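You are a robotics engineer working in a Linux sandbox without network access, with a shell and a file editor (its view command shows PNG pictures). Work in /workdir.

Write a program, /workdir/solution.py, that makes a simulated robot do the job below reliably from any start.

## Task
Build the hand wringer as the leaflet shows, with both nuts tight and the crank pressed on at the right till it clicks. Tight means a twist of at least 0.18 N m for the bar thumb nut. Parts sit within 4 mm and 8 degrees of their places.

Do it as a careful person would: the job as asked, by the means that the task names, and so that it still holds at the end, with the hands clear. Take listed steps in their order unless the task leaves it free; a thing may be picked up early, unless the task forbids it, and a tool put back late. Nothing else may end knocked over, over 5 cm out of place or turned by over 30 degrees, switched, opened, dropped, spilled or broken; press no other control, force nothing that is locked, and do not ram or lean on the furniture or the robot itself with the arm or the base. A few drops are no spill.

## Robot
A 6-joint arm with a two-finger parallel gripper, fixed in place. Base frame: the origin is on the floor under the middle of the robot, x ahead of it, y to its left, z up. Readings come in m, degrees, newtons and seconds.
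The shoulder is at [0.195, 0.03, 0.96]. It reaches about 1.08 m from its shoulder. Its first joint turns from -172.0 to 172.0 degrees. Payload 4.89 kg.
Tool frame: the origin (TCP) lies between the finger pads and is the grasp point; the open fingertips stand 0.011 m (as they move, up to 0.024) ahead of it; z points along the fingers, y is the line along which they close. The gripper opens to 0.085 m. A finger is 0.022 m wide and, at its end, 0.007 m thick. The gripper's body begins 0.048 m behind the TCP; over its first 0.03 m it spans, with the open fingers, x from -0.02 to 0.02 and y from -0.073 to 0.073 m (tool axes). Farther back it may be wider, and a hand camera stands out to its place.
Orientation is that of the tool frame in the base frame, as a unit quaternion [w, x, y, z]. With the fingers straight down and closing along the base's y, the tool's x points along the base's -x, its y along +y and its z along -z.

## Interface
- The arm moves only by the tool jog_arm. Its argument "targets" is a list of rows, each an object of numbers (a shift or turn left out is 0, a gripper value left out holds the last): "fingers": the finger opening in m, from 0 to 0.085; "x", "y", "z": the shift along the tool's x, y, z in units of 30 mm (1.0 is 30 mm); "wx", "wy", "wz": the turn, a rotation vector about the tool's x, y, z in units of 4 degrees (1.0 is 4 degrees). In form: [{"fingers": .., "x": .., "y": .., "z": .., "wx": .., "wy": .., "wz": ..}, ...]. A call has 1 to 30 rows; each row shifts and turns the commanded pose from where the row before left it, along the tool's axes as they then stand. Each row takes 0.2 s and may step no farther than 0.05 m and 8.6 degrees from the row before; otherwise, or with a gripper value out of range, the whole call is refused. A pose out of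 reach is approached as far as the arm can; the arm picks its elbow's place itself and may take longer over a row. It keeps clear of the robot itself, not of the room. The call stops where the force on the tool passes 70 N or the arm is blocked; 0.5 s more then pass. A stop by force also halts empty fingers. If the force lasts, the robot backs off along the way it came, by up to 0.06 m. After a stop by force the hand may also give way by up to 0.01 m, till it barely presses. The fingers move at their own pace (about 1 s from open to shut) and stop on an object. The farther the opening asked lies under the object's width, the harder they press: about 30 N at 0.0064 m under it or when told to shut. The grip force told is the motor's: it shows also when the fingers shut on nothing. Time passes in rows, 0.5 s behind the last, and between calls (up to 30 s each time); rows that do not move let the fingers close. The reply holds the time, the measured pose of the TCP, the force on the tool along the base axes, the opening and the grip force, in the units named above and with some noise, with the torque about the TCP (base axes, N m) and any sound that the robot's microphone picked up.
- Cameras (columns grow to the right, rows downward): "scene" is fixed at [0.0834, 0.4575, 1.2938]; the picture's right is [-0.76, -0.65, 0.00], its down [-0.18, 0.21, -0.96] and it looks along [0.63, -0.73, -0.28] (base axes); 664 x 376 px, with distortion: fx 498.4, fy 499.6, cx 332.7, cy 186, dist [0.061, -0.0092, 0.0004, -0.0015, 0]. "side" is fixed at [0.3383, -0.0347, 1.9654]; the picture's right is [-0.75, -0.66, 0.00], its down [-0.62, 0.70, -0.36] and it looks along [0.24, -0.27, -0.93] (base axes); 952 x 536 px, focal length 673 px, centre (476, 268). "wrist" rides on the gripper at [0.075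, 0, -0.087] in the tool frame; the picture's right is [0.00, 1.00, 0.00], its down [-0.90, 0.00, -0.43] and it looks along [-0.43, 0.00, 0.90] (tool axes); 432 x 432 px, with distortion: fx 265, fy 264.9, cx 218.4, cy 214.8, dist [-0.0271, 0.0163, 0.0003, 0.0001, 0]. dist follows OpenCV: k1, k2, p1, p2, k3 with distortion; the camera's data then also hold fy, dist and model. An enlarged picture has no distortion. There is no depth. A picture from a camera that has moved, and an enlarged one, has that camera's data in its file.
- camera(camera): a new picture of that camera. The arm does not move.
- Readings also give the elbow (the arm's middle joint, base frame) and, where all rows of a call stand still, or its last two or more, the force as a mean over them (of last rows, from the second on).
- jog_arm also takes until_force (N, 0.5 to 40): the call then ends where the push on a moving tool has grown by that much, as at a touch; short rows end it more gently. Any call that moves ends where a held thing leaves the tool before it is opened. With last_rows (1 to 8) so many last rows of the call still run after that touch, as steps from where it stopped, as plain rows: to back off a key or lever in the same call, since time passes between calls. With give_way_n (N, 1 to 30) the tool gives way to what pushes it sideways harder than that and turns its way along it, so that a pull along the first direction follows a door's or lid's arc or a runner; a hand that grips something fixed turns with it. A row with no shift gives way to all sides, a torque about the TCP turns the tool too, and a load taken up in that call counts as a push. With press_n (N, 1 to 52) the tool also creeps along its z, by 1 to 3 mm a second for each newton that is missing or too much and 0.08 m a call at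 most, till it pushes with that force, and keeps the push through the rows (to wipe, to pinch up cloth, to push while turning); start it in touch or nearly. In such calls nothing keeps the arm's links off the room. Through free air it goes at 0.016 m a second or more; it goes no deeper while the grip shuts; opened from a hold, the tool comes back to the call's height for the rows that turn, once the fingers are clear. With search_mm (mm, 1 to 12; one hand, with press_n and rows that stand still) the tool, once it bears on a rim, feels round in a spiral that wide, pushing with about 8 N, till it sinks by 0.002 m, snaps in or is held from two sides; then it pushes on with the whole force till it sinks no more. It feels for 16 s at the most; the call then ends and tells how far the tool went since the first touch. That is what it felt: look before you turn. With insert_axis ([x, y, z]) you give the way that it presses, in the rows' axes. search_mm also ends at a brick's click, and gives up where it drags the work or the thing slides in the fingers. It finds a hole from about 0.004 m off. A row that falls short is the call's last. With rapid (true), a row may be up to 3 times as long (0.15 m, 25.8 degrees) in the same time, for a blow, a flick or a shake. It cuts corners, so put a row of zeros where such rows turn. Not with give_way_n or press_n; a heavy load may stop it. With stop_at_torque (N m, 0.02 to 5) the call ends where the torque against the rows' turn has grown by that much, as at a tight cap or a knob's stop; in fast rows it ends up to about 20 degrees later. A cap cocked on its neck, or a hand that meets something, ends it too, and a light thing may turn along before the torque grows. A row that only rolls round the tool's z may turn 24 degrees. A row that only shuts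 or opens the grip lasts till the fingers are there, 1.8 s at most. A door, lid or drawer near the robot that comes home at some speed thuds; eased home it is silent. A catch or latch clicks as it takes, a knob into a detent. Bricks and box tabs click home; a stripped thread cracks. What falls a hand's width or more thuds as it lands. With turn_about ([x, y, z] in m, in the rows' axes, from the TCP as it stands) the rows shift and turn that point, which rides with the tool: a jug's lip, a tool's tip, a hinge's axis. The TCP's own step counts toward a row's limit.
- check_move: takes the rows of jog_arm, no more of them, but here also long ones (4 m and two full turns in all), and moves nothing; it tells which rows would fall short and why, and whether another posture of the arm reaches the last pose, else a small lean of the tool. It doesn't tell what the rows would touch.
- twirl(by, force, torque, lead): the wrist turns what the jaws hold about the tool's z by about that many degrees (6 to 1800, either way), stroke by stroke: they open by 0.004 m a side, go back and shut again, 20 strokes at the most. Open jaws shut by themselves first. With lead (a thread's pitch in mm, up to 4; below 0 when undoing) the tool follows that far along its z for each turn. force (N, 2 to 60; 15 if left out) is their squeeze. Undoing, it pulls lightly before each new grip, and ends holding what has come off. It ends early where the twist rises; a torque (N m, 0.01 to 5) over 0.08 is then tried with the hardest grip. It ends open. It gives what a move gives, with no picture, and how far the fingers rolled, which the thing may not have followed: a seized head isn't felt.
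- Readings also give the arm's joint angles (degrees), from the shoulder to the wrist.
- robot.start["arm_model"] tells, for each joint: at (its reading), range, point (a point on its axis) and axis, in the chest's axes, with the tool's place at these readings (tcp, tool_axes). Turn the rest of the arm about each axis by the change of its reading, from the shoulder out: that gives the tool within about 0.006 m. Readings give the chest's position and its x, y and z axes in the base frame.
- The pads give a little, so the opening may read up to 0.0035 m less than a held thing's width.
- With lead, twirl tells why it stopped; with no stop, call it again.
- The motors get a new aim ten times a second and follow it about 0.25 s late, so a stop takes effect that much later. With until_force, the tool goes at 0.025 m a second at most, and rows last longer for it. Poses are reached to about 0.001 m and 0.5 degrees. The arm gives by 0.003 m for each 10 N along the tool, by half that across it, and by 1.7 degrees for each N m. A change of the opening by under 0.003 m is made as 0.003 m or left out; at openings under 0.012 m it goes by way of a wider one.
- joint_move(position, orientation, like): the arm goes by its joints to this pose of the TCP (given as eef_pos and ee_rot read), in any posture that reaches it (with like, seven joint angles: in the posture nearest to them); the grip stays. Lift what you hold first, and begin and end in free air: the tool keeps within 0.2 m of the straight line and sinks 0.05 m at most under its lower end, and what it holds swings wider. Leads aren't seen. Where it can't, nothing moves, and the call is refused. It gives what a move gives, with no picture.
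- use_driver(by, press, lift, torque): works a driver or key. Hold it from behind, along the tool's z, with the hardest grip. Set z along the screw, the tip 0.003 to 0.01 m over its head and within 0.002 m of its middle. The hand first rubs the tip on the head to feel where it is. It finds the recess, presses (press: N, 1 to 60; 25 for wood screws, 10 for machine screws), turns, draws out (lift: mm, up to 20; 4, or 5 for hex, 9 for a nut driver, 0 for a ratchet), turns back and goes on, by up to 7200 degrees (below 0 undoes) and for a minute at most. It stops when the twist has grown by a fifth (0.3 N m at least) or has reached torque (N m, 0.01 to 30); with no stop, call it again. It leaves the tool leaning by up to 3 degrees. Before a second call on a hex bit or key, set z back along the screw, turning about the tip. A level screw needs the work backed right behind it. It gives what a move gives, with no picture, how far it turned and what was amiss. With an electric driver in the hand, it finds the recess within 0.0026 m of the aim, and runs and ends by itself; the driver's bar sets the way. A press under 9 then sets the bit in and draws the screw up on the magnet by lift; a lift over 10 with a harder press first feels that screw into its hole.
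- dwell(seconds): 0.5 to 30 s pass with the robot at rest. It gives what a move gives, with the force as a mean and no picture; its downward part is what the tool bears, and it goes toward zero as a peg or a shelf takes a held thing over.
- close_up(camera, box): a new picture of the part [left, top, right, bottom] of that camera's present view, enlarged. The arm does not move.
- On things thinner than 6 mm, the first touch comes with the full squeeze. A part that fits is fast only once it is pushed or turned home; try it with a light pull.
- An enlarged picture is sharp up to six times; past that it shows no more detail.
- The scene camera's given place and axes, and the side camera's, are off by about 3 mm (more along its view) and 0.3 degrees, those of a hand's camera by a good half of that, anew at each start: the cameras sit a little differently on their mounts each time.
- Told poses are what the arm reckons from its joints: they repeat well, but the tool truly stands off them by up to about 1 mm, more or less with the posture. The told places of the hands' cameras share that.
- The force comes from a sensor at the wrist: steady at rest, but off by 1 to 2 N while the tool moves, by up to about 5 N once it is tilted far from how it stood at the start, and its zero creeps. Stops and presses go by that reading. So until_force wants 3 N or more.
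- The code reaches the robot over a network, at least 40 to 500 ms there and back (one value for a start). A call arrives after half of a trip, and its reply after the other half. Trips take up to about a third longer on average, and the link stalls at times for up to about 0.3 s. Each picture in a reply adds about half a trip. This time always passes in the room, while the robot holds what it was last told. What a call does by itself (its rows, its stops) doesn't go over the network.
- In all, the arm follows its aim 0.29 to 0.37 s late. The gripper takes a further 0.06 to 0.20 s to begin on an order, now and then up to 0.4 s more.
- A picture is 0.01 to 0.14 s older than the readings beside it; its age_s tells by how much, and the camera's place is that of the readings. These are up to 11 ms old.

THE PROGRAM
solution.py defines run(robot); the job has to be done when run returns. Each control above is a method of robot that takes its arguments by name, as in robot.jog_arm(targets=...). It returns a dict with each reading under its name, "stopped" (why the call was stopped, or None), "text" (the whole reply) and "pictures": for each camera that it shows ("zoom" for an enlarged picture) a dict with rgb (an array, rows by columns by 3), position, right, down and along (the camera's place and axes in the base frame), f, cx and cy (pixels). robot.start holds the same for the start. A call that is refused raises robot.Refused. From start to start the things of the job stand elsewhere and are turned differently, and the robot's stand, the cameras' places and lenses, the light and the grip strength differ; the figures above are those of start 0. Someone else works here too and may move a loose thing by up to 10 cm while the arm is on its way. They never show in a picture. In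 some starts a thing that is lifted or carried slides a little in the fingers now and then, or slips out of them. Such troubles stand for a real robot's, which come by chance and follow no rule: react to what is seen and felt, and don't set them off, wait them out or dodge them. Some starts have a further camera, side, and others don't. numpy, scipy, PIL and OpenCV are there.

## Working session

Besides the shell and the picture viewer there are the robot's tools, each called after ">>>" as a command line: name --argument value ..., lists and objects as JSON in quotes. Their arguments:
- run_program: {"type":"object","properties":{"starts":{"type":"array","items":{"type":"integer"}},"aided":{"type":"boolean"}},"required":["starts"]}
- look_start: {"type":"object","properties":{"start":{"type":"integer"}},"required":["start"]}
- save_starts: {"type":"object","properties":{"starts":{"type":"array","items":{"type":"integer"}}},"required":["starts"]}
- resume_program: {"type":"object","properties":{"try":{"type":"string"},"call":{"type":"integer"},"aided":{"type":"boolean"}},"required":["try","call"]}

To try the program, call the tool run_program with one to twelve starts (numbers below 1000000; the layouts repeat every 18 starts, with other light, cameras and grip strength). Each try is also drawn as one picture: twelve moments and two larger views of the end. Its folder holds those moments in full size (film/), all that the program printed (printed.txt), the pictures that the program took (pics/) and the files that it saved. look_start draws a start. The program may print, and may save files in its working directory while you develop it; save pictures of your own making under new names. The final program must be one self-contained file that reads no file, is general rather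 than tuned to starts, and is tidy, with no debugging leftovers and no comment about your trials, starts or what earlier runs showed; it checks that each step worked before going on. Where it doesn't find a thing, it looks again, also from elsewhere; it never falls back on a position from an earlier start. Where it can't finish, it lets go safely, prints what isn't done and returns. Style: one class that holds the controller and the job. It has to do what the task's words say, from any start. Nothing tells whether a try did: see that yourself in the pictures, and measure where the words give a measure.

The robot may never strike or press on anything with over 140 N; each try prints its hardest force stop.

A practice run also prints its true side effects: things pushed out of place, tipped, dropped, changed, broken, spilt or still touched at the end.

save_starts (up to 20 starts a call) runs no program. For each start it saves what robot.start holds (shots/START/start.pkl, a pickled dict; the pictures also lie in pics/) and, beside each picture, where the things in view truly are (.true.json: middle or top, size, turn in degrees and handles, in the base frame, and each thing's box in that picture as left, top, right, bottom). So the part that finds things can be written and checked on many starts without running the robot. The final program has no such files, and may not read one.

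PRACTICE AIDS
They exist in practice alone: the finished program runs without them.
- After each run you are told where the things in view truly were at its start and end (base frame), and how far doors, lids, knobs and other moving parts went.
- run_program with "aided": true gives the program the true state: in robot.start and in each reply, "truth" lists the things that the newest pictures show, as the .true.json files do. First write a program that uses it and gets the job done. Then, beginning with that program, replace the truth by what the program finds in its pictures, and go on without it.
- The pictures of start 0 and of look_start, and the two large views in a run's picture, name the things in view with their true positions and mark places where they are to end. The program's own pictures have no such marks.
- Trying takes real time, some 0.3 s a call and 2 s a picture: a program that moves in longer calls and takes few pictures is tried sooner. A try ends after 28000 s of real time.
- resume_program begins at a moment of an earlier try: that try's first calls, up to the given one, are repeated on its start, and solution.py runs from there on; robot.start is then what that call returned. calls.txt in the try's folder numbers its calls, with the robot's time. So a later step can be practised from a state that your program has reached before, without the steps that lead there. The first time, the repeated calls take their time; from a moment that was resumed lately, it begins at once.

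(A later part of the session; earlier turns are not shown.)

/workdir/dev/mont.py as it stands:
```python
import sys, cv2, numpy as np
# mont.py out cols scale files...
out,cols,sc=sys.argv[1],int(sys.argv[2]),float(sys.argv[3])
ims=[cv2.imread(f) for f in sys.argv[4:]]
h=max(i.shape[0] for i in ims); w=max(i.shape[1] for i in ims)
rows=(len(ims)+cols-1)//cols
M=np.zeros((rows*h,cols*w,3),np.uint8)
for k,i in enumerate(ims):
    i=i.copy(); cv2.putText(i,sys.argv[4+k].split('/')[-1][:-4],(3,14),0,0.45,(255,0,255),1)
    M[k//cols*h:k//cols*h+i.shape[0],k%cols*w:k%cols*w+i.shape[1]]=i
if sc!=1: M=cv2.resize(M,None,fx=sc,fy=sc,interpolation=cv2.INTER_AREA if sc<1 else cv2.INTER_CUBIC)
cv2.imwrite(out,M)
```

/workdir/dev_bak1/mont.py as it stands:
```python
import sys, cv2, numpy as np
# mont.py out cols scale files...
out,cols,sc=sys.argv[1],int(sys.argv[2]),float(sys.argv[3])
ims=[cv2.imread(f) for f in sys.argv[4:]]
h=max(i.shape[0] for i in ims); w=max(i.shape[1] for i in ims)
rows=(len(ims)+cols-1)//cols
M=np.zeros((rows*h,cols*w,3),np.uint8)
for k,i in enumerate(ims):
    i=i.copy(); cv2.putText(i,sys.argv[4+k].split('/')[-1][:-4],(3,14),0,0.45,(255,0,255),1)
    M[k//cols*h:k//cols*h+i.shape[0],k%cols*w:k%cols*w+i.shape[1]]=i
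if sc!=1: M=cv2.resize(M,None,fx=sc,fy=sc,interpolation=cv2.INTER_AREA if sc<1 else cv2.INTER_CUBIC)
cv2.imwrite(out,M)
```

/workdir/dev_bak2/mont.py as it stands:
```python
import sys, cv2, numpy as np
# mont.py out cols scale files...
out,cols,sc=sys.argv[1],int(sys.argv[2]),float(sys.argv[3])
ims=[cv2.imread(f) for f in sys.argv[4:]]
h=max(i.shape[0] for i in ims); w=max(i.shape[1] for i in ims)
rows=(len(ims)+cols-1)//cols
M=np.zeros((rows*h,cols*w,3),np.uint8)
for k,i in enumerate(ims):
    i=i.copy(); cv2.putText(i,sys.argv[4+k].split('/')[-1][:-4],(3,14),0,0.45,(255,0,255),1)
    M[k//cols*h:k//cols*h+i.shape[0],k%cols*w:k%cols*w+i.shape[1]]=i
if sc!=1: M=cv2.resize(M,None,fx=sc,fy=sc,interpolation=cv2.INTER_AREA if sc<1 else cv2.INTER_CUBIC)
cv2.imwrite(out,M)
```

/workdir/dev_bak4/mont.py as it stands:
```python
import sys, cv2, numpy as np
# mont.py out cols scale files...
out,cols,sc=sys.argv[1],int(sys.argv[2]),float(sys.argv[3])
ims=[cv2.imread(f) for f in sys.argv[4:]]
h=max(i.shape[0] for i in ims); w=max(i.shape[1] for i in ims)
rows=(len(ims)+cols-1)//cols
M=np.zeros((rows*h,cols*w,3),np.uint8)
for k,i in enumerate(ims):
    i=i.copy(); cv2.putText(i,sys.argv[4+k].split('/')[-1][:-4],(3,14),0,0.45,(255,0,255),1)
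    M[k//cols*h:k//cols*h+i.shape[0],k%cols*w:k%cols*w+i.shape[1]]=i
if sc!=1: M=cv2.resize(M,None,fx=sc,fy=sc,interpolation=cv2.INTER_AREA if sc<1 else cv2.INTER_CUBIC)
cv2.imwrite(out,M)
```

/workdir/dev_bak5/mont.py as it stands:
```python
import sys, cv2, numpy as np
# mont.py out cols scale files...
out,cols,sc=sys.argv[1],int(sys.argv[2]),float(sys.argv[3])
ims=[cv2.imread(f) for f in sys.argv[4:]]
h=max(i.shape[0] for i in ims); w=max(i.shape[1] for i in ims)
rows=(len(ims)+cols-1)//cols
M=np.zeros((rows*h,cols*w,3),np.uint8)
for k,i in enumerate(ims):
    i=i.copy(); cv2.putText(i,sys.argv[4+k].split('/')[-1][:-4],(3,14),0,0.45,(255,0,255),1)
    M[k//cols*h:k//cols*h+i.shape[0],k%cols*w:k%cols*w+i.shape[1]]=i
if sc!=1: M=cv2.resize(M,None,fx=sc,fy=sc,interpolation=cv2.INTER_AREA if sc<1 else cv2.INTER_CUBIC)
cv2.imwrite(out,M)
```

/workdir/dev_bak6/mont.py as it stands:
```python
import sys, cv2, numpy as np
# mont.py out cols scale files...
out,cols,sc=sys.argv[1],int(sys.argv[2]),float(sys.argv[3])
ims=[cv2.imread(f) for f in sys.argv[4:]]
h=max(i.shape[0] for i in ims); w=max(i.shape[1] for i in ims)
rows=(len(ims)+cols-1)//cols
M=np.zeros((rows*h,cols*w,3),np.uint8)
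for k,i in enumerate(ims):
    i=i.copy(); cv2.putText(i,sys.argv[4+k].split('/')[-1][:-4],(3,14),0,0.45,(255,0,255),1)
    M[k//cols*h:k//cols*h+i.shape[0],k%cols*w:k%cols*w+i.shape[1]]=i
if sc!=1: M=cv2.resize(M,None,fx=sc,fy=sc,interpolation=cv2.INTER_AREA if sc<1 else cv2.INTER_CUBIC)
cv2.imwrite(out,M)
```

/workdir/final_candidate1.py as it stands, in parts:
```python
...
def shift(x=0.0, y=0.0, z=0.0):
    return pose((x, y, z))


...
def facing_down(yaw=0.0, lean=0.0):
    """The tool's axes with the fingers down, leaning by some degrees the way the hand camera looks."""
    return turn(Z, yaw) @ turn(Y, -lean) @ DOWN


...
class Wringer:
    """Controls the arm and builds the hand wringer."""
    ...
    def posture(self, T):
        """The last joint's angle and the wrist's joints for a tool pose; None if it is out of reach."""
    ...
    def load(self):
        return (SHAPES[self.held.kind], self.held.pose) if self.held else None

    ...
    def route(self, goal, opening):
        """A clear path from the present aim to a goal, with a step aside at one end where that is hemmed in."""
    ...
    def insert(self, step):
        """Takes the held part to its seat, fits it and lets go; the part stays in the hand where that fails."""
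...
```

```bash
cd /workdir/dev; sed -n 450,890p job.py
```

```text
        return (posture.roll / 150) ** 2 + ((posture.spare - 250) / 200) ** 2 if posture else np.inf

    # ------------------------------------------------------------ taking and setting down

    def settle(self, goal, way, pivot=None):
        """Comes to a pose along a way, with a last turn about the rollers' axis: the arm stops a little short of
        its aim, and so does that where it matters least."""
        pivot = pose(goal[:3, 3] if pivot is None else pivot)
        before = pose(4 * way) @ pivot @ turn(self.frame[:3, 1], 1.2) @ inv(pivot) @ goal
        return self.jog(blend(self.aim, before) + [before, goal, goal])

    def pick(self, thing, plan):
        """Takes a part, after a last look that it still lies there."""
        solid, tool = thing.solid, plan.lie @ plan.grip.pose
        self.fingers(plan.opening)
        if not self.travel(tool @ shift(z=-APPROACH)):
            return False
        size = min(2 * solid.radius + 40, 220)
        view = knowing(self.look(apply(plan.lie, solid.centre), size), self.obstacles(thing))
        fit = refine(solid, plan.lie, [view], (3, 2, 1.2, 0.8), (1.5, 1.5, 1.5, 1, 1, 1), (0, 0))
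        log('last look', round(fit.edges, 2), int(fit.count), show(inv(plan.lie) @ fit.pose), 'grip', show(plan.grip.pose), plan.opening)  #DEV
        if fit.edges < KINDS[thing.kind].crisp - 0.05 or differ(solid, plan.lie, fit.pose) > 4:
            return False
        tool = tool @ shift(y=(apply(fit.pose, solid.centre) - apply(plan.lie, solid.centre)) @ tool[:3, 1])
        reached = self.line(tool @ shift(z=-APPROACH + 8)) and self.line(tool, until_force=8)
        if not reached and apart(self.tool, tool)[0] > 2:
            log('blocked', show(inv(tool) @ self.tool), self.force)  #DEV
            self.line(self.aim @ shift(z=-APPROACH))
            return False
        self.fingers(0)
        log('gripped', round(self.opening, 1), self.force)  #DEV
        if not -5 < self.opening - plan.grip.width < 2:
            self.let_go(plan.opening)
            return False
        self.forget(thing)
        self.held = SimpleNamespace(kind=thing.kind, pose=inv(plan.grip.pose), width=self.opening, edges=0,
                                    origin=plan.lie)
        if not self.line(lifted(self.aim, 8), 2, until_force=18):
            self.let_go(plan.opening)
            return False
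        for height in range(30, 200, 20):
            above = self.raised(self.aim, self.aim[2, 3] + height)
            if self.clearance(above, self.opening, self.load) > 8:
                break
        self.line(above)
        return self.holding() and self.see_held()

    def holding(self):
        """Whether the part is still between the fingers."""
        if self.held and self.opening < self.held.width - 4:
            log('lost', brief(self.reading))  #DEV
            print(f'The {self.held.kind} has slipped out of the fingers.')
            self.held, self.stale = None, True
        return self.held is not None

    def held_views(self):
        """Pictures of the held part and what lies under it."""
        solid, T = self.load[0], self.tool @ self.held.pose
        if solid.radius < 50:
            return [self.look(apply(T, solid.centre) - 10 * Z, 2 * solid.radius + 55)]
        ends = apply(T, [(0, y, solid.centre[2]) for y in (-80, 80)])
        return [self.look(max(ends, key=lambda end: end @ self.tool[:3, 0]), 90), self.look()]

    def see_held(self, views=None):
        """Measures how the part sits in the fingers, where it may have slid over the pads or turned on them."""
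        views = views or self.held_views()
        solid, tool = self.load[0], views[0].tool
        views = [knowing(view, self.obstacles()) for view in views]
        closing = np.abs(self.held.pose[1, :3])
        slack = np.r_[3 - 2.6 * closing, 0.6 + 4 * closing] + KINDS[self.held.kind].wobble
        fits = [refine(solid, tool @ self.held.pose, views, (3, 2, 1.2, 0.7, 0.5), slack, (0, 0))]
        if fits[0].edges < (self.held.edges or np.inf) - 0.05:
            slides = grid(13.5, 1.5)[:, (0, 2, 1)] @ tool[:3, :3].T
            match = colour_matcher(solid, views, apply(tool @ self.held.pose, solid.centre), slides)
            rough = [match((tool @ turn(Y, angle * min(1, 40 / solid.radius)) @ self.held.pose)[:3, :3])
                     for angle in range(-35, 36, 7)]
            fits += [refine(solid, fit.pose, views, (4, 3, 2, 1.2, 0.7, 0.5), 1.5 * slack, (0, 0))
                     for fit in best_distinct(solid, rough, 4, 1.5)]
        fit = max(fits, key=lambda f: f.edges * min(1, 1.3 * f.count / (fits[0].count + 1)) + 0.06 * (f is fits[0]))
        log('held', [round(float(f.edges), 2) for f in fits], int(fit.count), show(inv(tool @ self.held.pose) @ fit.pose), round(self.opening, 1))  #DEV
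        keep_views('held ' + self.held.kind, views, [(solid, fit.pose)]) if len(fits) > 1 else 0  #DEV
        if fit.edges < max(KINDS[self.held.kind].crisp - 0.05, 0.78 * self.held.edges):
            return False
        self.held.pose, self.held.edges = inv(tool) @ fit.pose, fit.edges
        return True

    def let_go(self, opening):
        """Opens the fingers and draws the hand back."""
        self.holding()
        self.held = None
        self.fingers(opening)
        self.line(self.aim @ shift(z=-APPROACH))

    def put_down(self, target):
        """Sets the held part down at a pose, by touch."""
        name, tool = self.held.kind, target @ inv(self.held.pose)
        if not (self.travel(lifted(tool, 25)) and self.holding()):
            return False
        self.line(lifted(tool, 6), until_force=8)
        self.line(lifted(self.aim, -14), 1, until_force=3)
        log('put down', show(inv(tool) @ self.tool), self.force)  #DEV
        self.note_loose(name, self.tool @ self.held.pose)
        self.let_go(self.held.width + 7)
        return True

    def push(self, thing):
        """Pushes a hemmed-in part into the open with the shut fingers."""
        plan = self.push_plan(thing)
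        log('shove', plan and (plan.push.round(), round(plan.score, 2), show(inv(self.frame) @ plan.tool)))  #DEV
        if not plan:
            return
        self.pushed.append(plan.heading)
        self.fingers(0)
        if not self.travel(plan.tool @ shift(z=-APPROACH)):
            return
        if self.line(plan.tool, until_force=6):
            self.line(pose(plan.push + 3 * unit(plan.push)) @ plan.tool, 4, until_force=8)
            log('shoved', brief(self.reading))  #DEV
            thing.pose = pose((self.aim - plan.tool)[:3, 3]) @ thing.pose
            self.line(pose(-4 * unit(plan.push)) @ self.aim)
        self.line(self.aim @ shift(z=-APPROACH))

    def set_aside(self):
        """Lays the held part on a free spot, or else back where it came from."""
        if not self.holding():
            return
        origin, grip = self.held.origin, inv(self.held.pose)
        up = max(KINDS[self.held.kind].sides, key=lambda side: side @ origin[2, :3])
        targets = sorted(self.free_poses(self.load[0], up, None), key=lambda t: self.strain(t[0] @ grip) + t[1])
        targets = [T for T, _ in targets if self.clearance(T @ grip, self.opening + 7, ground=False) > 2.5
                   and self.height(hand_shape(round(self.opening)), T @ grip) > 0]
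        for target in targets[:6] + [origin]:
            if self.holding():
                self.put_down(target)

    # ------------------------------------------------------------ fitting the parts

    def line_up(self, step, hover):
        """Brings the held part to a pose before its seat, by pictures that show both it and the frame."""
        way, own = self.frame[:3, :3] @ step.way, inv(self.frame) @ hover
        goal, lags = hover @ inv(self.held.pose), []
        if not self.travel(pose(way * 20) @ goal):
            return False
        for look in range(6):
            if not (self.settle(goal, way, hover[:3, 3]) and self.holding()):
                return False
            views = self.held_views()
            if not self.see_held(views):
                return False
            tool = views[0].tool
            views = [knowing(view, self.obstacles()[1:] + [(self.load[0], tool @ self.held.pose)]) for view in views]
            frame = refine(FRAME, self.frame, views, (2.5, 1.5, 1, 0.6), (1, 1, 0.6, 0.05, 0.05, 0.1), (0, 0))
            if frame.count > 60 and frame.edges < 0.35:
                return False
            wanted = frame.pose @ own
            part = self.aligned(step.kind, tool @ self.held.pose, wanted)
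            error = between(inv(self.frame) @ part @ inv(own), inv(self.frame) @ wanted @ inv(own))
            across = np.linalg.norm(np.cross(wanted[:3, 3] - part[:3, 3], way))
            askew = np.linalg.norm(error[3:] * (0.5, 0.2, 1)) * self.load[0].radius
            log('line up', round(frame.edges, 2), int(frame.count), show(inv(self.frame) @ frame.pose), 'error', show(inv(part) @ wanted), 'lag', show(inv(goal) @ tool))  #DEV
            keep_views(step.name, views, [(FRAME, frame.pose), (self.load[0], tool @ self.held.pose)])  #DEV
            if max(across, askew) < step.play * (1 + 0.1 * look + 0.08 * look ** 2):
                return True
            lags.append(between(goal, tool))
            goal = wanted @ inv(part) @ tool @ small(-np.mean(2 * lags + [np.zeros(6)], axis=0))
        return False

    @staticmethod
    def aligned(name, T, like):
        """The pose of a round part, spun about its axis to come nearest to another pose."""
        axle = KINDS[name].axle
        return T if axle is None else T @ turn(axle, np.degrees(between(T, like)[3:] @ axle))

    def short_of(self, goal, step):
        """How far the tool stands out from a goal along a step's way."""
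        return (self.tool[:3, 3] - goal[:3, 3]) @ self.frame[:3, :3] @ step.way

    def held_seating(self, step, alikes):
        """The seat for the part as it now sits in the fingers; one that passes tilted may also end a little so."""
        leans = (0, 0.8, -0.8, 1.6, -1.6) if step.tilt else (0,)
        return self.seating(step, inv(self.held.pose), self.held.width, -0.7, alikes, leans)

    def insert(self, step):
        """Takes the held part to its seat, fits it and lets go; the part stays in the hand where that fails."""
        seating = self.held_seating(step, KINDS[step.kind].alike)
        if not seating: log('no seating')  #DEV
        if not seating:
            return False
        way, middle = self.frame[:3, :3] @ step.way, pose(self.load[0].centre)
        passing = min((seating.seat @ middle @ turn(X, side * step.tilt) @ inv(middle) for side in SIDES),
                      key=lambda T: (T @ inv(self.held.pose))[2, 2])
        seating = self.line_up(step, pose(way * step.stand_off) @ passing) and self.held_seating(step, [seating.alike])
        if not seating: log('no seating after line-up', seating)  #DEV
        if not seating:
            return False
        goal = pose(way * (way @ (passing - self.aim @ self.held.pose)[:3, 3])) @ self.aim
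        if step.kind == 'thumb nut':
            return self.screw_on(step, goal)
        if step.kind == 'crank':
            return self.press_on(step, goal)
        level = self.level_between_posts(step, goal, inv(passing) @ seating.seat) if step.tilt else goal
        lowered = level is not None and self.lower(step, level, seating.drop)
        if lowered:
            self.centre(step)
            opening, self.held = self.opening + 8, None
            self.fingers(opening)
        self.line(lifted(self.aim, step.stand_off + 15 - self.short_of(goal, step)))
        return lowered

    def level_between_posts(self, step, tilted, righting):
        """Passes the tilted pan between the posts and levels it there, giving way to them; gives the new goal."""
        if not self.line(lifted(tilted, step.entry), 20, until_force=6):
            return None
        level = tilted @ self.held.pose @ righting @ inv(self.held.pose)
        free, across = self.force, self.frame[:3, 1]
        stages = blend(lifted(tilted, step.entry), lifted(level, step.entry), angle=4.1)
        aside = 0.0
        for stage in stages[1:]:
            self.line(pose(aside * across) @ stage)
            push = (self.force - free) @ across
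            aside += np.sign(push) * (0.15 * abs(push) + 0.35) * (abs(push) > 0.8)
        log('level', round(push, 1), round(aside, 1))  #DEV
        return pose(aside * across) @ level

    def lower(self, step, goal, drop):
        """Lowers the held part by touch, and tries again close by where it catches."""
        above = step.entry + 6
        for nudge in NUDGES:
            aim = pose(self.frame[:3, :2] @ nudge) @ goal
            for height, pace, force in ((step.entry + 6, 20, 8), (step.entry - 5, 1.5, 4), (drop + 4, 20, 8),
                                        (drop or -5, 1.2, 4)):
                if height <= min(above, self.short_of(goal, step) + 3):
                    if not self.line(lifted(aim, height), pace, until_force=force):
                        break
            short = self.short_of(goal, step)
            log('lower', step.name, nudge, 'drop', drop, 'short', round(short - drop, 1), self.force, show(inv(self.frame @ step.seat) @ self.tool @ self.held.pose) if self.held else 0)  #DEV
            if not self.holding() or short - drop < 3.8:
                return True
            if short > step.entry + 5:
                break
            above = short + 6
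            self.line(lifted(self.aim, 6))
            self.line(lifted(aim, above))
        return False

    def centre(self, step):
        """Lifts the held part a little and lowers it anew till it lies within its end play."""
        for _ in range(6):
            aside = (inv(self.frame @ step.seat) @ self.tool @ self.held.pose)[1, 3] if self.holding() else 0
            if abs(aside) < step.end_play:
                break
            log('centre', round(aside, 2))  #DEV
            goal = pose(-aside * self.frame[:3, 1]) @ self.tool
            self.jog([lifted(self.aim, 3), lifted(goal, 7)])
            self.line(lifted(goal, -5), 1.2, until_force=4)

    def feel_round(self, step, width):
        """Feels round with a held part that bears on the end of its stud or shaft, till it slips onto it."""
        way = self.frame[:3, :3] @ step.way
        self.line(pose(way * 3) @ self.aim)
        self.jog([self.aim] * 10, press_n=10, search_mm=width, insert_axis=(-way @ self.aim[:3, :3]).tolist())
        self.aim = self.tool

    def nut_rise(self, step):
        """How far above its seat a nut stands on its stud, as seen between the open fingers; None if it is gone."""
        solid, seat = SHAPES[step.kind], self.frame @ step.seat
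        views = [knowing(self.look(seat[:3, 3], 75), self.obstacles())]
        fits = [refine(solid, lifted(seat, rise), views, (2, 1.2, 0.8), (0.6, 0.6, 2, 1, 1, 0.1), (0, 0))
                for rise in (0, 3, 6, 9, 12)]
        fit = max(fits, key=lambda f: f.edges)
        log('nut', round(fit.edges, 2), show(inv(seat) @ fit.pose))  #DEV
        return fit.pose[2, 3] - seat[2, 3] if fit.edges > KINDS[step.kind].crisp - 0.05 else None

    def twirl(self, by, torque):
        """Turns the nut between the jaws; tells whether its twist rose to the torque."""
        self.reading = self.robot.twirl(by=by, force=15, torque=torque, lead=float(np.sign(by)))
        self.aim = self.tool
        log('twirl', brief(self.reading))  #DEV
        return 'torque' in (self.reading['stopped'] or '')

    def tighten(self, step, goal):
        """Spins the nut between the jaws down till it has twice in a row borne the twist asked for. A nut that
        binds too high is backed off first; where the pads slip, less is asked, but still more than the job needs."""
        stops = unseen = 0
        for by, torque in NUT_TWIRLS:
            stops = stops + 1 if self.twirl(120 if stops else by, torque) else 0
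            rise = self.nut_rise(step)
            unseen = unseen + 1 if rise is None else 0
            if stops and (rise or 0) > 4.5:
                stops = 0
                self.twirl(-300, torque)
                self.fingers(38)
            if unseen > 1 and not stops:
                print(f"The {step.name} isn't on its stud.")
            if stops > 1 or unseen > 1:
                break
            roll = between(goal, self.aim)[5]
            self.line(lifted(goal, 3 if stops else 6) @ turn(Z, np.degrees(roll)), until_force=8)
        self.fingers(38)
        self.line(lifted(self.aim, 40))
        return stops > 0

    def screw_on(self, step, goal):
        """Feels the held nut onto its stud and tightens it."""
        self.line(lifted(goal, step.entry + 6), until_force=6)
        self.line(lifted(goal, 3), 1, until_force=4)
        log('nut touch', round(self.short_of(goal, step), 1), self.force)  #DEV
        if self.holding() and self.short_of(goal, step) > step.entry:
            self.feel_round(step, 2)
            log('nut search', round(self.short_of(goal, step), 1), show(inv(goal) @ self.tool), brief(self.reading))  #DEV
        if not self.holding():
            return False
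        self.held = None
        return self.tighten(step, pose(np.r_[self.tool[:2, 3], goal[2, 3]], goal[:3, :3]))

    def screw_further(self, step, plan):
        """Tightens a nut that was found on its stud."""
        tool = plan.lie @ plan.grip.pose
        if not self.travel(lifted(tool, APPROACH), plan.opening):
            return False
        self.line(lifted(tool, 3), until_force=8)
        return self.tighten(step, lifted(tool, (self.frame @ step.seat - plan.lie)[2, 3]))

    def on_stud(self, step, T):
        """Whether a part is a nut that has caught the thread of a step's stud."""
        x, y, rise = (inv(self.frame @ step.seat) @ T)[:3, 3]
        return step.kind == 'thumb nut' and np.hypot(x, y) < 2.5 and -3 < rise < 6.5

    def press_on(self, step, goal):
        """Feels the held crank onto the shaft and pushes till it clicks, but no harder than the frame stands."""
        way = self.frame[:3, :3] @ step.way
        self.snapped = False
        self.line(pose(way * (step.entry + 5)) @ goal)
        self.line(pose(way * -3) @ goal, 1.5, until_force=5)
        log('crank touch', round(self.short_of(goal, step), 1), brief(self.reading))  #DEV
        if self.holding() and self.short_of(goal, step) > step.entry - 5:
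            self.feel_round(step, 4)
            log('crank search', round(self.short_of(goal, step), 1), brief(self.reading))  #DEV
        for _ in range(16):
            if (self.snapped or not self.holding() or not -5 < self.short_of(goal, step) < step.entry - 5
                    or self.force @ way > 48):
                break
            self.line(pose(way * -1.5) @ self.aim)
            log('crank push', round(self.short_of(goal, step), 1), brief(self.reading))  #DEV
        back = pose(way * (step.stand_off - self.short_of(goal, step))) @ self.aim
        if not self.snapped and self.line(back, 3, until_force=8):
            return False
        self.line(pose(way * (self.short_of(self.aim, step) - 0.5)) @ self.aim)
        self.let_go(38)
        return True

    def off_seat(self, step):
        """How far pictures from several sides show the part of a step off its seat."""
        solid, seat = SHAPES[step.kind], self.frame @ step.seat
        views = self.views_of(solid, seat, 3)
        fit = refine(solid, seat, views, (2, 1.2, 0.8), (1, 1, 1, 1, 1, 1))
        log('inspect', step.name, len(views), round(fit.edges, 2), int(fit.count), show(inv(seat) @ fit.pose), round(differ(solid, seat, fit.pose), 1))  #DEV
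        keep_views('seen ' + step.name, views, [(solid, fit.pose)]) if fit.edges < KINDS[step.kind].crisp + 0.1 else 0  #DEV
        if fit.edges < KINDS[step.kind].crisp or self.end_for_end(step.kind, fit.pose, views):
            return np.inf
        return differ(solid, seat, fit.pose)

    def seated(self, step):
        """Whether the part of a step sits right; if not, it is entered in the map as the next to be taken."""
        off = self.off_seat(step)
        if off > min(2, step.tolerance) and self.follow_frame():
            off = self.off_seat(step)
        if off > step.tolerance:
            print(f"The {step.name} isn't in its seat.")
            self.note_loose(step.kind, self.frame @ step.seat).trouble = -3
        return off <= step.tolerance

    # ------------------------------------------------------------ the job

    def attempt(self, step):
        """Takes a part one grip nearer to its seat; tells whether it then sits there."""
        thing = self.locate(step.kind)
        if self.fastened and differ(thing.solid, thing.pose, self.frame @ step.seat) < step.tolerance:
            self.forget(thing)
            return True
        plan = self.grip_plan(step, thing)
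        log('plan', plan and plan.target is not None, self.reading['time_s'])  #DEV
        fitted = False
        if not plan:
            thing.trouble += 1
            self.push(thing)
        elif self.on_stud(step, thing.pose):
            self.forget(thing)
            fitted = self.screw_further(step, plan)
        elif not self.pick(thing, plan):
            thing.trouble += 1
        elif plan.target is not None:
            self.put_down(plan.target)
        else:
            fitted = self.insert(step) or self.holding() and self.insert(step)
            if self.holding():
                self.misfits.append(id(plan.grip))
                self.set_aside()
                if not self.held:
                    self.follow_frame()
        self.fastened |= bool(fitted)
        return fitted and self.seated(step)

    def do(self, step):
        """Fits the part of a step, and starts over where it is lost, is held badly or doesn't sit right."""
        self.unreached, self.pushed, self.misfits = [], [], []
        self.fastened = step.kind not in ('thumb nut', 'crank')
        for _ in range(20):
            if self.attempt(step):
                self.built.append(step)
                return
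            self.set_aside()
            if self.held:
                break
        raise RuntimeError(f'the {step.name} could not be fitted')

    def withdraw(self):
        """Lays down what is still held, and takes the hand clear of the work."""
        self.set_aside()
        if self.held:
            self.line(lifted(self.aim, self.site[2, 3] - self.aim[2, 3]), 10, until_force=4)
            self.let_go(self.held.width + 10)
        if self.site is not None:
            self.unreached = []
            self.travel(self.site @ shift(-120, -120, 300) @ DOWN, OPEN)

    def build(self):
        """Does the leaflet's steps in their order, and tells what is left where one of them fails."""
        try:
            self.find_frame()
            for step in STEPS:
                if any(step is done for done in self.built): continue  #DEV
                checkpoint(self, step)  #DEV
                self.do(step)
        except (RuntimeError, ValueError, self.robot.Refused) as reason:
            print(f'Stopped: {reason}. Not done:', ', '.join(step.name for step in STEPS[len(self.built):]))
        self.withdraw()


def run(robot):
    Wringer(robot).build()
```

>>> save_starts --starts '[208,209,190,226,244,262]'

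```text
shots/208: start.pkl, pics/000_scene.true.json, pics/000_wrist.true.json, pics/000_side.true.json
shots/209: start.pkl, pics/000_scene.true.json, pics/000_wrist.true.json, pics/000_side.true.json
shots/190: start.pkl, pics/000_scene.true.json, pics/000_wrist.true.json, pics/000_side.true.json
shots/226: start.pkl, pics/000_scene.true.json, pics/000_wrist.true.json, pics/000_side.true.json
shots/244: start.pkl, pics/000_scene.true.json, pics/000_wrist.true.json, pics/000_side.true.json
shots/262: start.pkl, pics/000_scene.true.json, pics/000_wrist.true.json, pics/000_side.true.json
```

```bash
cd /workdir; ls runs/033_start209 runs/033_start209/pics | head -30; ls runs/033_start209/pics | wc -l; cat runs/033_start209/printed.txt; grep -n twirl runs/033_start209/calls.txt; wc -l runs/033_start209/calls.txt
```

```text
runs/033_start209:
calls.txt
film
film.png
pics
printed.txt
solution.py

runs/033_start209/pics:
000_scene.json
000_scene.png
000_side.json
000_side.png
000_wrist.json
000_wrist.png
002_zoom.json
002_zoom.png
005_zoom.json
005_zoom.png
007_zoom.json
007_zoom.png
010_zoom.json
010_zoom.png
012_zoom.json
012_zoom.png
015_zoom.json
015_zoom.png
017_zoom.json
017_zoom.png
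020_zoom.json
360
The right thumb nut isn't on its stud.
Stopped: no thumb nut was found. Not done: right thumb nut, crank
330:330 616.9 s twirl
333:333 684.9 s twirl
336:336 733.6 s twirl
339:339 752.4 s twirl
342:342 766.4 s twirl
345:345 780.1 s twirl
379:379 853.4 s twirl
382:382 875.6 s twirl
385:385 879.1 s twirl
461 runs/033_start209/calls.txt
```

```bash
cd /workdir; sed -n 346,392p runs/033_start209/calls.txt | awk '{printf "%s:%s:%s  ", $1,$2,$4}'; echo; cat > dev/q1.py <<'E'
import sys,pickle,glob
sys.path.insert(0,'/workdir')
import importlib.util
sp=importlib.util.spec_from_file_location('S','/workdir/final_candidate1.py'); S=importlib.util.module_from_spec(sp); sp.loader.exec_module(S)
from types import SimpleNamespace
import numpy as np
for d in sorted(glob.glob('/workdir/shots/*'),key=lambda s:int(s.split('/')[-1])):
    st=pickle.load(open(d+'/start.pkl','rb'))
    w=S.Wringer(SimpleNamespace(start=st))
    p=w.posture(w.tool)
    r=[w.route(S.shift(430,y,1240)@S.facing_down(0,12),85) is not None for y in (-200,-400,0,-550,-300)]
    print(d.split('/')[-1],st['eef_pos'],st['ee_rot'],st['joint angles'],w.arm.base.round(0),p and round(p.roll),r)
E
OMP_NUM_THREADS=1 python dev/q1.py
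```

```text
346:780.2:close_up  347:781.4:jog_arm  348:782.4:jog_arm  349:787.1:jog_arm  350:787.1:close_up  351:789.7:jog_arm  352:789.8:close_up  353:792.5:jog_arm  354:792.5:close_up  355:795.6:jog_arm  356:795.7:close_up  357:798.2:jog_arm  358:798.3:close_up  359:802.4:jog_arm  360:802.5:close_up  361:806.4:jog_arm  362:810.4:jog_arm  363:810.5:close_up  364:811.6:jog_arm  365:813.8:jog_arm  366:815.4:jog_arm  367:817.0:jog_arm  368:818.0:jog_arm  369:818.0:close_up  370:821.0:jog_arm  371:822.6:jog_arm  372:822.7:close_up  373:824.6:jog_arm  374:824.7:close_up  375:826.5:jog_arm  376:826.6:close_up  377:828.2:jog_arm  378:831.6:jog_arm  379:853.4:twirl  380:853.5:close_up  381:854.7:jog_arm  382:875.6:twirl  383:875.7:close_up  384:876.9:jog_arm  385:879.1:twirl  386:879.2:close_up  387:881.0:jog_arm  388:881.9:jog_arm  389:884.9:jog_arm  390:885.0:close_up  391:885.2:close_up  392:887.2:jog_arm  
0 [0.2762, -0.3608, 1.1701] [0.0, -0.001, 1.0, 0.0] [-77.7, -12.4, 0.0, 97.0, 84.5, 90.0, -77.7] [ 60.   0. 960.] -78 [True, True, True, True, True]
1 [0.2774, -0.4091, 1.2073] [0.0, 0.0, 1.0, -0.001] [-78.8, -5.8, 0.0, 86.1, 80.3, 90.0, -78.8] [ 60.   0. 960.] -79 [True, True, True, True, True]
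2 [0.5568, -0.066, 1.1661] [0.0, 0.0, 1.0, 0.0] [-23.1, -1.2, 0.0, 87.8, 86.6, 90.0, -23.1] [ 60.   0. 960.] -23 [True, True, True, True, True]
3 [0.3791, -0.4012, 1.2009] [0.0, -0.001, 1.0, 0.0] [-66.7, 0.9, 0.0, 80.5, 81.5, 90.0, -66.7] [ 60.  -0. 960.] -67 [True, True, True, True, True]
4 [0.1843, -0.4368, 1.2474] [0.0, 0.0, 1.0, 0.0] [-91.3, -5.9, 0.0, 80.1, 74.2, 90.0, -91.3] [ 60.  -0. 960.] -91 [True, True, True, True, True]
5 [0.4926, 0.0228, 1.2225] [0.0, -0.001, 1.0, 0.0] [-15.0, -9.6, 0.0, 87.0, 77.4, 90.0, -15.1] [ 60.   0. 960.] -15 [True, True, True, True, True]
6 [0.5296, 0.066, 1.2154] [0.0, 0.0, 1.0, 0.0] [-8.4, -4.1, 0.0, 83.2, 79.2, 90.0, -8.4] [ 60.   0. 960.] -8 [True, True, True, True, True]
7 [0.5573, 0.0627, 1.2122] [0.001, 0.0, 1.0, 0.0] [-8.3, -0.4, 0.0, 80.3, 79.9, 90.0, -8.3] [ 60.  -0. 960.] -8 [True, True, True, True, True]
8 [0.5591, 0.0462, 1.1654] [0.001, 0.0, 1.0, 0.001] [-10.3, -1.2, 0.0, 87.9, 86.8, 89.9, -10.3] [ 60.  -0. 960.] -10 [True, True, True, True, True]
9 [0.486, -0.2783, 1.1871] [0.0, 0.0, 1.0, 0.0] [-48.4, 0.2, 0.0, 83.3, 83.5, 90.0, -48.5] [ 60.   0. 960.] -48 [True, True, True, True, True]
10 [0.1377, -0.5432, 1.2359] [0.0, -0.001, 1.0, 0.0] [-96.0, 7.1, 0.0, 68.8, 75.8, 90.0, -96.1] [ 60.  -0. 960.] -96 [True, True, True, True, True]
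11 [0.4867, -0.2777, 1.1645] [0.0, 0.0, 1.0, 0.0] [-48.3, 0.0, 0.0, 86.8, 86.8, 90.0, -48.3] [ 60.   0. 960.] -48 [True, True, True, True, True]
12 [0.3632, -0.3667, 1.1654] [0.0, 0.0, 1.0, 0.0] [-66.8, -4.6, 0.0, 91.2, 86.5, 90.0, -66.8] [ 60.   0. 960.] -67 [True, True, True, True, True]
13 [0.5135, -0.3277, 1.1661] [0.0, 0.0, 1.0, 0.0] [-49.7, 7.1, 0.0, 79.1, 86.1, 90.0, -49.7] [ 60.   0. 960.] -50 [True, True, True, True, True]
14 [0.4636, -0.0988, 1.2401] [-0.001, -0.003, 1.0, -0.001] [-32.5, -11.4, 0.0, 85.8, 74.4, 90.1, -32.7] [ 60.   0. 960.] -33 [True, True, True, True, True]
15 [0.4757, -0.2978, 1.1652] [0.0, -0.001, 1.0, 0.0] [-50.8, 0.3, 0.0, 86.5, 86.7, 90.0, -50.9] [ 60.   0. 960.] -51 [True, True, True, True, True]
16 [0.5071, 0.0459, 1.1615] [0.0, -0.001, 1.0, 0.0] [-11.5, -8.4, 0.0, 95.0, 86.6, 90.0, -11.6] [ 60.   0. 960.] -12 [True, True, True, True, True]
17 [0.5603, 0.0036, 1.2032] [0.0, 0.0, 1.0, 0.0] [-15.1, -0.7, 0.0, 81.8, 81.1, 90.0, -15.1] [ 60.   0. 960.] -15 [True, True, True, True, True]
190 [0.3834, -0.3511, 1.2275] [0.0, 0.0, 1.0, 0.001] [-63.7, -3.3, 0.0, 80.7, 77.3, 89.9, -63.7] [ 60.   0. 960.] -64 [True, True, True, True, True]
208 [0.1056, -0.4629, 1.2093] [0.001, -0.001, 1.0, 0.0] [-101.2, -5.5, 0.0, 85.4, 79.9, 89.9, -101.2] [ 60.   0. 960.] None [False, False, False, False, False]
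209 [0.4487, 0.1533, 1.253] [0.0, -0.001, 1.0, 0.0] [2.8, -10.6, 0.0, 83.2, 72.6, 90.0, 2.7] [ 60.   0. 960.] 3 [True, True, True, True, True]
226 [0.4713, -0.0577, 1.2595] [0.001, -0.001, 1.0, 0.0] [-26.8, -10.7, 0.0, 82.3, 71.6, 90.0, -26.9] [ 60.   0. 960.] -27 [True, True, True, True, True]
244 [0.4154, -0.3384, 1.2081] [0.0, 0.0, 1.0, 0.0] [-59.4, -2.0, 0.0, 82.4, 80.4, 90.0, -59.5] [ 60.   0. 960.] -59 [True, True, True, True, True]
262 [0.4634, -0.1034, 1.2281] [0.002, 0.0, 1.0, 0.0] [-33.2, -11.8, 0.0, 88.0, 76.3, 89.9, -33.2] [ 60.  -0. 960.] -33 [True, True, True, True, True]
```

```bash
cd /workdir; P=runs/033_start209/pics; python dev/mont.py my/a.png 4 0.9 $P/363_zoom.png $P/369_zoom.png $P/372_zoom.png $P/376_zoom.png $P/380_zoom.png $P/383_zoom.png $P/386_zoom.png $P/331_zoom.png; cat dev/kit.py
```

```text
# ---------------------------------------------------------------- how the parts are held and where they go

def patch(xs, ys, zs):
    return np.array(list(product(*(np.linspace(a, b, int((b - a) / 1.5) + 1) for a, b in (xs, ys, zs)))))


def pinches(closing, width, contact, middle, depths, offsets, angles, seats=True, cost=0.0):
    """Tool poses, in a part's axes, that bring the pads onto its contact points; the poorer the hold, the dearer."""
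    grips = []
    for angle, side, depth, offset in product(angles, SIDES, depths, offsets):
        axes = turn(closing, angle)[:3, :3] @ np.c_[np.cross(Z, side * closing), side * closing, -Z]
        tip = middle + axes @ (offset, 0, depth)
        x, _, z = ((contact - tip) @ axes).T
        hold = np.sqrt(np.clip((11 - np.abs(x)) / 5, 0, 1) * np.clip(-z / 7, 0, 1) * (z > -37)).sum()
        grips.append(SimpleNamespace(pose=pose(tip - fingertip(width) * axes[:, 2], axes), width=width, hold=hold,
                                     cost=cost + 0.03 * abs(offset) + 0.01 * depth,
                                     seats=seats(angle, offset) if callable(seats) else seats))
    firmest = max(grip.hold for grip in grips)
    for grip in grips:
        grip.cost -= np.log(grip.hold / firmest + 1e-9)
    return [grip for grip in grips if grip.hold > 0.15 * firmest]


def block_grips(height, flange, depths):
    """By the flanges' faces, as the block goes into its slot, or by the flanges' ends, to turn it over."""
    every, offsets = range(0, 360, 15), range(-8, 9, 4)
    faces = np.vstack([patch((-17, 17), (0, 0), (0, flange))]
                      + [patch((x, x + 5), (0, 0), (flange, height)) for x in (-12, 7) if height > flange])
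    ends = np.vstack([patch((0, 0), (y, y + 3), (0, flange)) for y in (-11, 8)])
    return (pinches(Y, 23.2, faces, height / 2 * Z, depths, offsets, every,
                    lambda angle, offset: min(angle, 360 - angle) <= 45 and abs(offset) <= 4)
            + pinches(X, 34.8, ends, flange / 2 * Z, range(-6, 11, 2), offsets, every, False, 0.3))


def long_grips(width, heights, reach, depths, angles, end=0):
    """Across a long part, in its middle or up to some way off it; towards its ends only to move it elsewhere."""
    end = max(end, reach)
    contact = patch((0, 0), (-end - 11, end + 11), heights)
    return [grip for offset in [0] + [side * offset for offset in range(12, end + 1, 11) for side in SIDES]
            for grip in pinches(X, width, contact, offset * Y + np.mean(heights) * Z, depths, [0], angles,
                                abs(offset) <= reach, 0.03 * abs(offset))]


def nut_grips():
    return pinches(Y, 25.5, patch((0, 0), (0, 0), (-3, 6.5)), 0 * Z, np.arange(-2, 9), np.arange(-6, 7, 1.5),
                   range(0, 360, 15), lambda angle, offset: angle == 0 and offset == 0)


def crank_grips():
    """By the hub, to press it on, or by the handle, to stand it on its back."""
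    return (pinches(X, 24, patch((0, 0), (-21, 0), (0, 0)), -10.5 * Y, range(0, 11, 2), range(-6, 7, 3),
                    range(0, 360, 5))
            + [SimpleNamespace(**dict(vars(grip), pose=shift(0, -36, -48) @ turn(Y, 90) @ grip.pose)) for grip in
               pinches(X, 17.6, patch((0, 0), (-10, 8), (0, 0)), 0 * Z, range(0, 11, 2), range(-6, 7, 3),
                       range(0, 360, 15), False)])


def spins(axis, degrees):
    return [turn(axis, angle) for angle in degrees]


def make_kind(solid, paints, count, rests, grips, alike=(np.eye(4),), axle=None, ready=Z, crisp=0.5, wobble=0):
    """A kind of part: the paints to find it by, its number in the kit, how it can lie (side up, degrees of yaw),
    its grips, the turns that leave it alike, the axis that it is round about, the side up that it is taken from,
    the least share of its edges that a picture of it shows, and how far more than others it may move in a grip."""
    sides = [up for up in (X, -X, Y, -Y, Z, -Z)
             if any(np.allclose(up, apply(spin, rest)) for rest, _ in rests for spin in alike)]
    return SimpleNamespace(solid=solid, paints=paints, count=count, rests=tuple(rests), grips=grips, alike=alike,
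                           sides=sides, axle=axle, ready=ready, crisp=crisp, wobble=wobble)


BLOCK_RESTS = (Z, 180), (-Z, 180), (X, 360), (Y, 360)
END_FOR_END = spins(Z, (0, 180))
ROLLER_GRIPS = long_grips(38, (0, 0), 34, (7, 9), (0, 15, -15, 30, -30), 67)
BAR_GRIPS = long_grips(16, (11, 24), 45, (-4, -2, 0, 2, 5), (0, 10, -10, 20, -20, 30, -30, 40, -40))
PAN_GRIPS = long_grips(80, (1, 17), 56, (-3, -1, 1, 3), (0, 10, -10, 15, -15, 20, -20))
KINDS = {
    'pressure roller': make_kind(pressure_roller_shape(), ['red'], 1, [(Z, 180)], ROLLER_GRIPS, END_FOR_END, Y),
    'drive roller': make_kind(drive_roller_shape(), ['cream'], 1, [(Z, 360)], ROLLER_GRIPS, axle=Y),
    'top bar': make_kind(bar_shape(), ['green'], 1, [(Z, 180)], BAR_GRIPS, END_FOR_END),
    'drip pan': make_kind(pan_shape(), ['steel'], 1, [(Z, 180)], PAN_GRIPS, END_FOR_END, crisp=0.45),
    'crank': make_kind(crank_shape(), ['red'], 1, [(X, 360), (-X, 360), (-Y, 360), ((0, 1, -0.6), 360)], crank_grips(),
                       ready=-Y, wobble=(1.2, 0, 0, 0, 4, 0)),
    'pressure block': make_kind(pressure_block_shape(), ['yellow', 'black'], 2, BLOCK_RESTS,
                                block_grips(21.9, 21.9, range(-3, 10, 2)), END_FOR_END),
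    'bearing block': make_kind(bearing_shape(), ['wood'], 2, BLOCK_RESTS, block_grips(26.8, 13.7, range(-3, 12, 2)),
                               END_FOR_END),
    'thumb nut': make_kind(nut_shape(), ['brass'], 2, [(Z, 1), (-Z, 1), (X, 360)], nut_grips(),
                           spins(Z, range(0, 360, 30)), Z, crisp=0.4)}
SHAPES = {name: KINDS[name].solid for name in KINDS}
SHAFT_END = shape(SHAPES['drive roller'].pieces[-1:])
CRADLES = shape([box((-24, 24), (y - 7, y + 7), (-23, -3), 'wood') for y in (-55, 55)])


def make_step(name, kind, seat, entry, stand_off, play, way=Z, drop=0, tilt=0, end_play=np.inf, tolerance=2.8):
    """A step of the leaflet: the part's seat in the frame, how far out of it the part first meets its guide and is
    lined up, how closely, the way out, how far it may slide down by itself, its tilt to pass between the posts,
    how far it may lie to one side without being in the next parts' way, and how far off its seat it may end."""
    return SimpleNamespace(name=name, kind=kind, seat=seat, entry=entry, stand_off=stand_off, play=play, way=way,
                           drop=drop, tilt=tilt, end_play=end_play, tolerance=tolerance)


HANDS = ('left', 1), ('right', -1)
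STEPS = [
    make_step('drip pan', 'drip pan', shift(z=15), 98, 178, 0.9, tilt=24),
    *(make_step(f'{hand} bearing block', 'bearing block', shift(0, 90 * s, 49.6), 105.4, 112, 0.35, drop=24)
      for hand, s in HANDS),
    make_step('drive roller', 'drive roller', shift(z=69.5), 26, 100, 0.6),
    make_step('pressure roller', 'pressure roller', shift(0, 0.3, 107.5), 60, 68, 0.45, end_play=0.3, tolerance=1.5),
    *(make_step(f'{hand} pressure block', 'pressure block', shift(0, 90 * s, 119.9), 35, 42, 0.35)
      for hand, s in HANDS),
    make_step('top bar', 'top bar', shift(z=155), 21.4, 30, 0.45),
    *(make_step(f'{hand} thumb nut', 'thumb nut', shift(-23 * s, 90 * s, 172.6), 10.6, 33, 0.35) for hand, s in HANDS),
    make_step('crank', 'crank', shift(0, -109.5, 69.5), 18.3, 30, 0.3, -Y)]
# The degrees and the torque (N m) of each twirl of a nut; the job needs 0.18 N m.
NUT_TWIRLS = [(700, 0.28)] + 3 * [(1000, 0.28)] + 3 * [(600, 0.25)] + 3 * [(600, 0.22)]
# The places, round the one that the camera gave, at which a part is lowered till it goes in.
NUDGES = (0, 0), (0, 0.7), (0, -0.7), (0.9, 0), (-0.9, 0), (0, 1.5), (0, -1.5), (1, 1), (-1, -1), (1, -1), (-1, 1)[ WARN:0@0.008] global loadsave.cpp:275 findDecoder imread_('runs/033_start209/pics/363_zoom.png'): can't open/read file: check file path/integrity
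[ WARN:0@0.008] global loadsave.cpp:275 findDecoder imread_('runs/033_start209/pics/369_zoom.png'): can't open/read file: check file path/integrity
[ WARN:0@0.008] global loadsave.cpp:275 findDecoder imread_('runs/033_start209/pics/372_zoom.png'): can't open/read file: check file path/integrity
[ WARN:0@0.008] global loadsave.cpp:275 findDecoder imread_('runs/033_start209/pics/376_zoom.png'): can't open/read file: check file path/integrity
[ WARN:0@0.008] global loadsave.cpp:275 findDecoder imread_('runs/033_start209/pics/380_zoom.png'): can't open/read file: check file path/integrity
Traceback (most recent call last):
  File "/workdir/dev/mont.py", line 5, in <module>
    h=max(i.shape[0] for i in ims); w=max(i.shape[1] for i in ims)
  File "/workdir/dev/mont.py", line 5, in <genexpr>
    h=max(i.shape[0] for i in ims); w=max(i.shape[1] for i in ims)
          ^^^^^^^
AttributeError: 'NoneType' object has no attribute 'shape'
```

View /workdir/my/a.png

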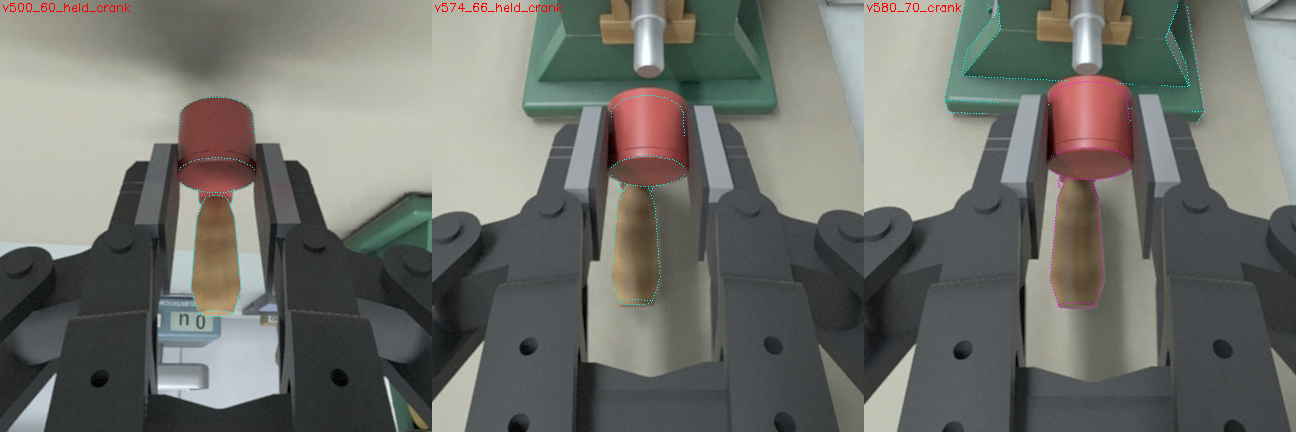

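```bash
cd /workdir; ls runs/033_start209/pics | grep png | tail -75 | tr '\n' ' '; ls runs/033_start209/film; sed -n 1,4p runs/033_start209/calls.txt
```

```text
340_zoom.png 342_zoom.png 344_zoom.png 347_zoom.png 349_zoom.png 351_zoom.png 354_zoom.png 360_zoom.png 364_zoom.png 366_zoom.png 368_zoom.png 375_zoom.png 379_zoom.png 383_zoom.png 386_zoom.png 389_zoom.png 393_zoom.png 397_zoom.png 399_zoom.png 401_zoom.png 403_zoom.png 405_zoom.png 407_zoom.png 410_zoom.png 416_zoom.png 420_zoom.png 422_zoom.png 424_zoom.png 428_zoom.png 432_zoom.png 435_zoom.png 439_zoom.png 440_zoom.png 442_zoom.png 443_zoom.png 445_zoom.png 446_zoom.png 448_zoom.png 449_zoom.png 451_zoom.png 453_zoom.png 455_zoom.png 457_zoom.png 459_zoom.png 461_zoom.png 463_zoom.png 464_zoom.png 466_zoom.png 467_zoom.png 469_zoom.png 470_zoom.png 473_zoom.png 474_zoom.png 476_zoom.png 478_zoom.png 480_zoom.png 482_zoom.png 484_zoom.png 486_zoom.png 488_zoom.png 489_zoom.png 491_zoom.png 492_zoom.png 494_zoom.png 495_zoom.png 497_zoom.png 498_zoom.png 500_zoom.png 501_zoom.png 503_zoom.png 504_zoom.png 506_zoom.png 507_zoom.png 509_zoom.png 510_zoom.png 00_0s.png
01_51s.png
02_74s.png
03_111s.png
04_148s.png
05_211s.png
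06_267s.png
07_371s.png
08_458s.png
09_734s.png
10_876s.png
11_973s.png
1 2.8 s jog_arm
2 2.9 s close_up
3 5.2 s jog_arm
4 5.3 s close_up
```

```bash
cd /workdir; P=runs/033_start209/pics; python dev/mont.py my/a.png 4 0.9 $P/410_zoom.png $P/416_zoom.png $P/420_zoom.png $P/424_zoom.png $P/428_zoom.png $P/432_zoom.png $P/435_zoom.png $P/375_zoom.png
```

```text
(no output)
```

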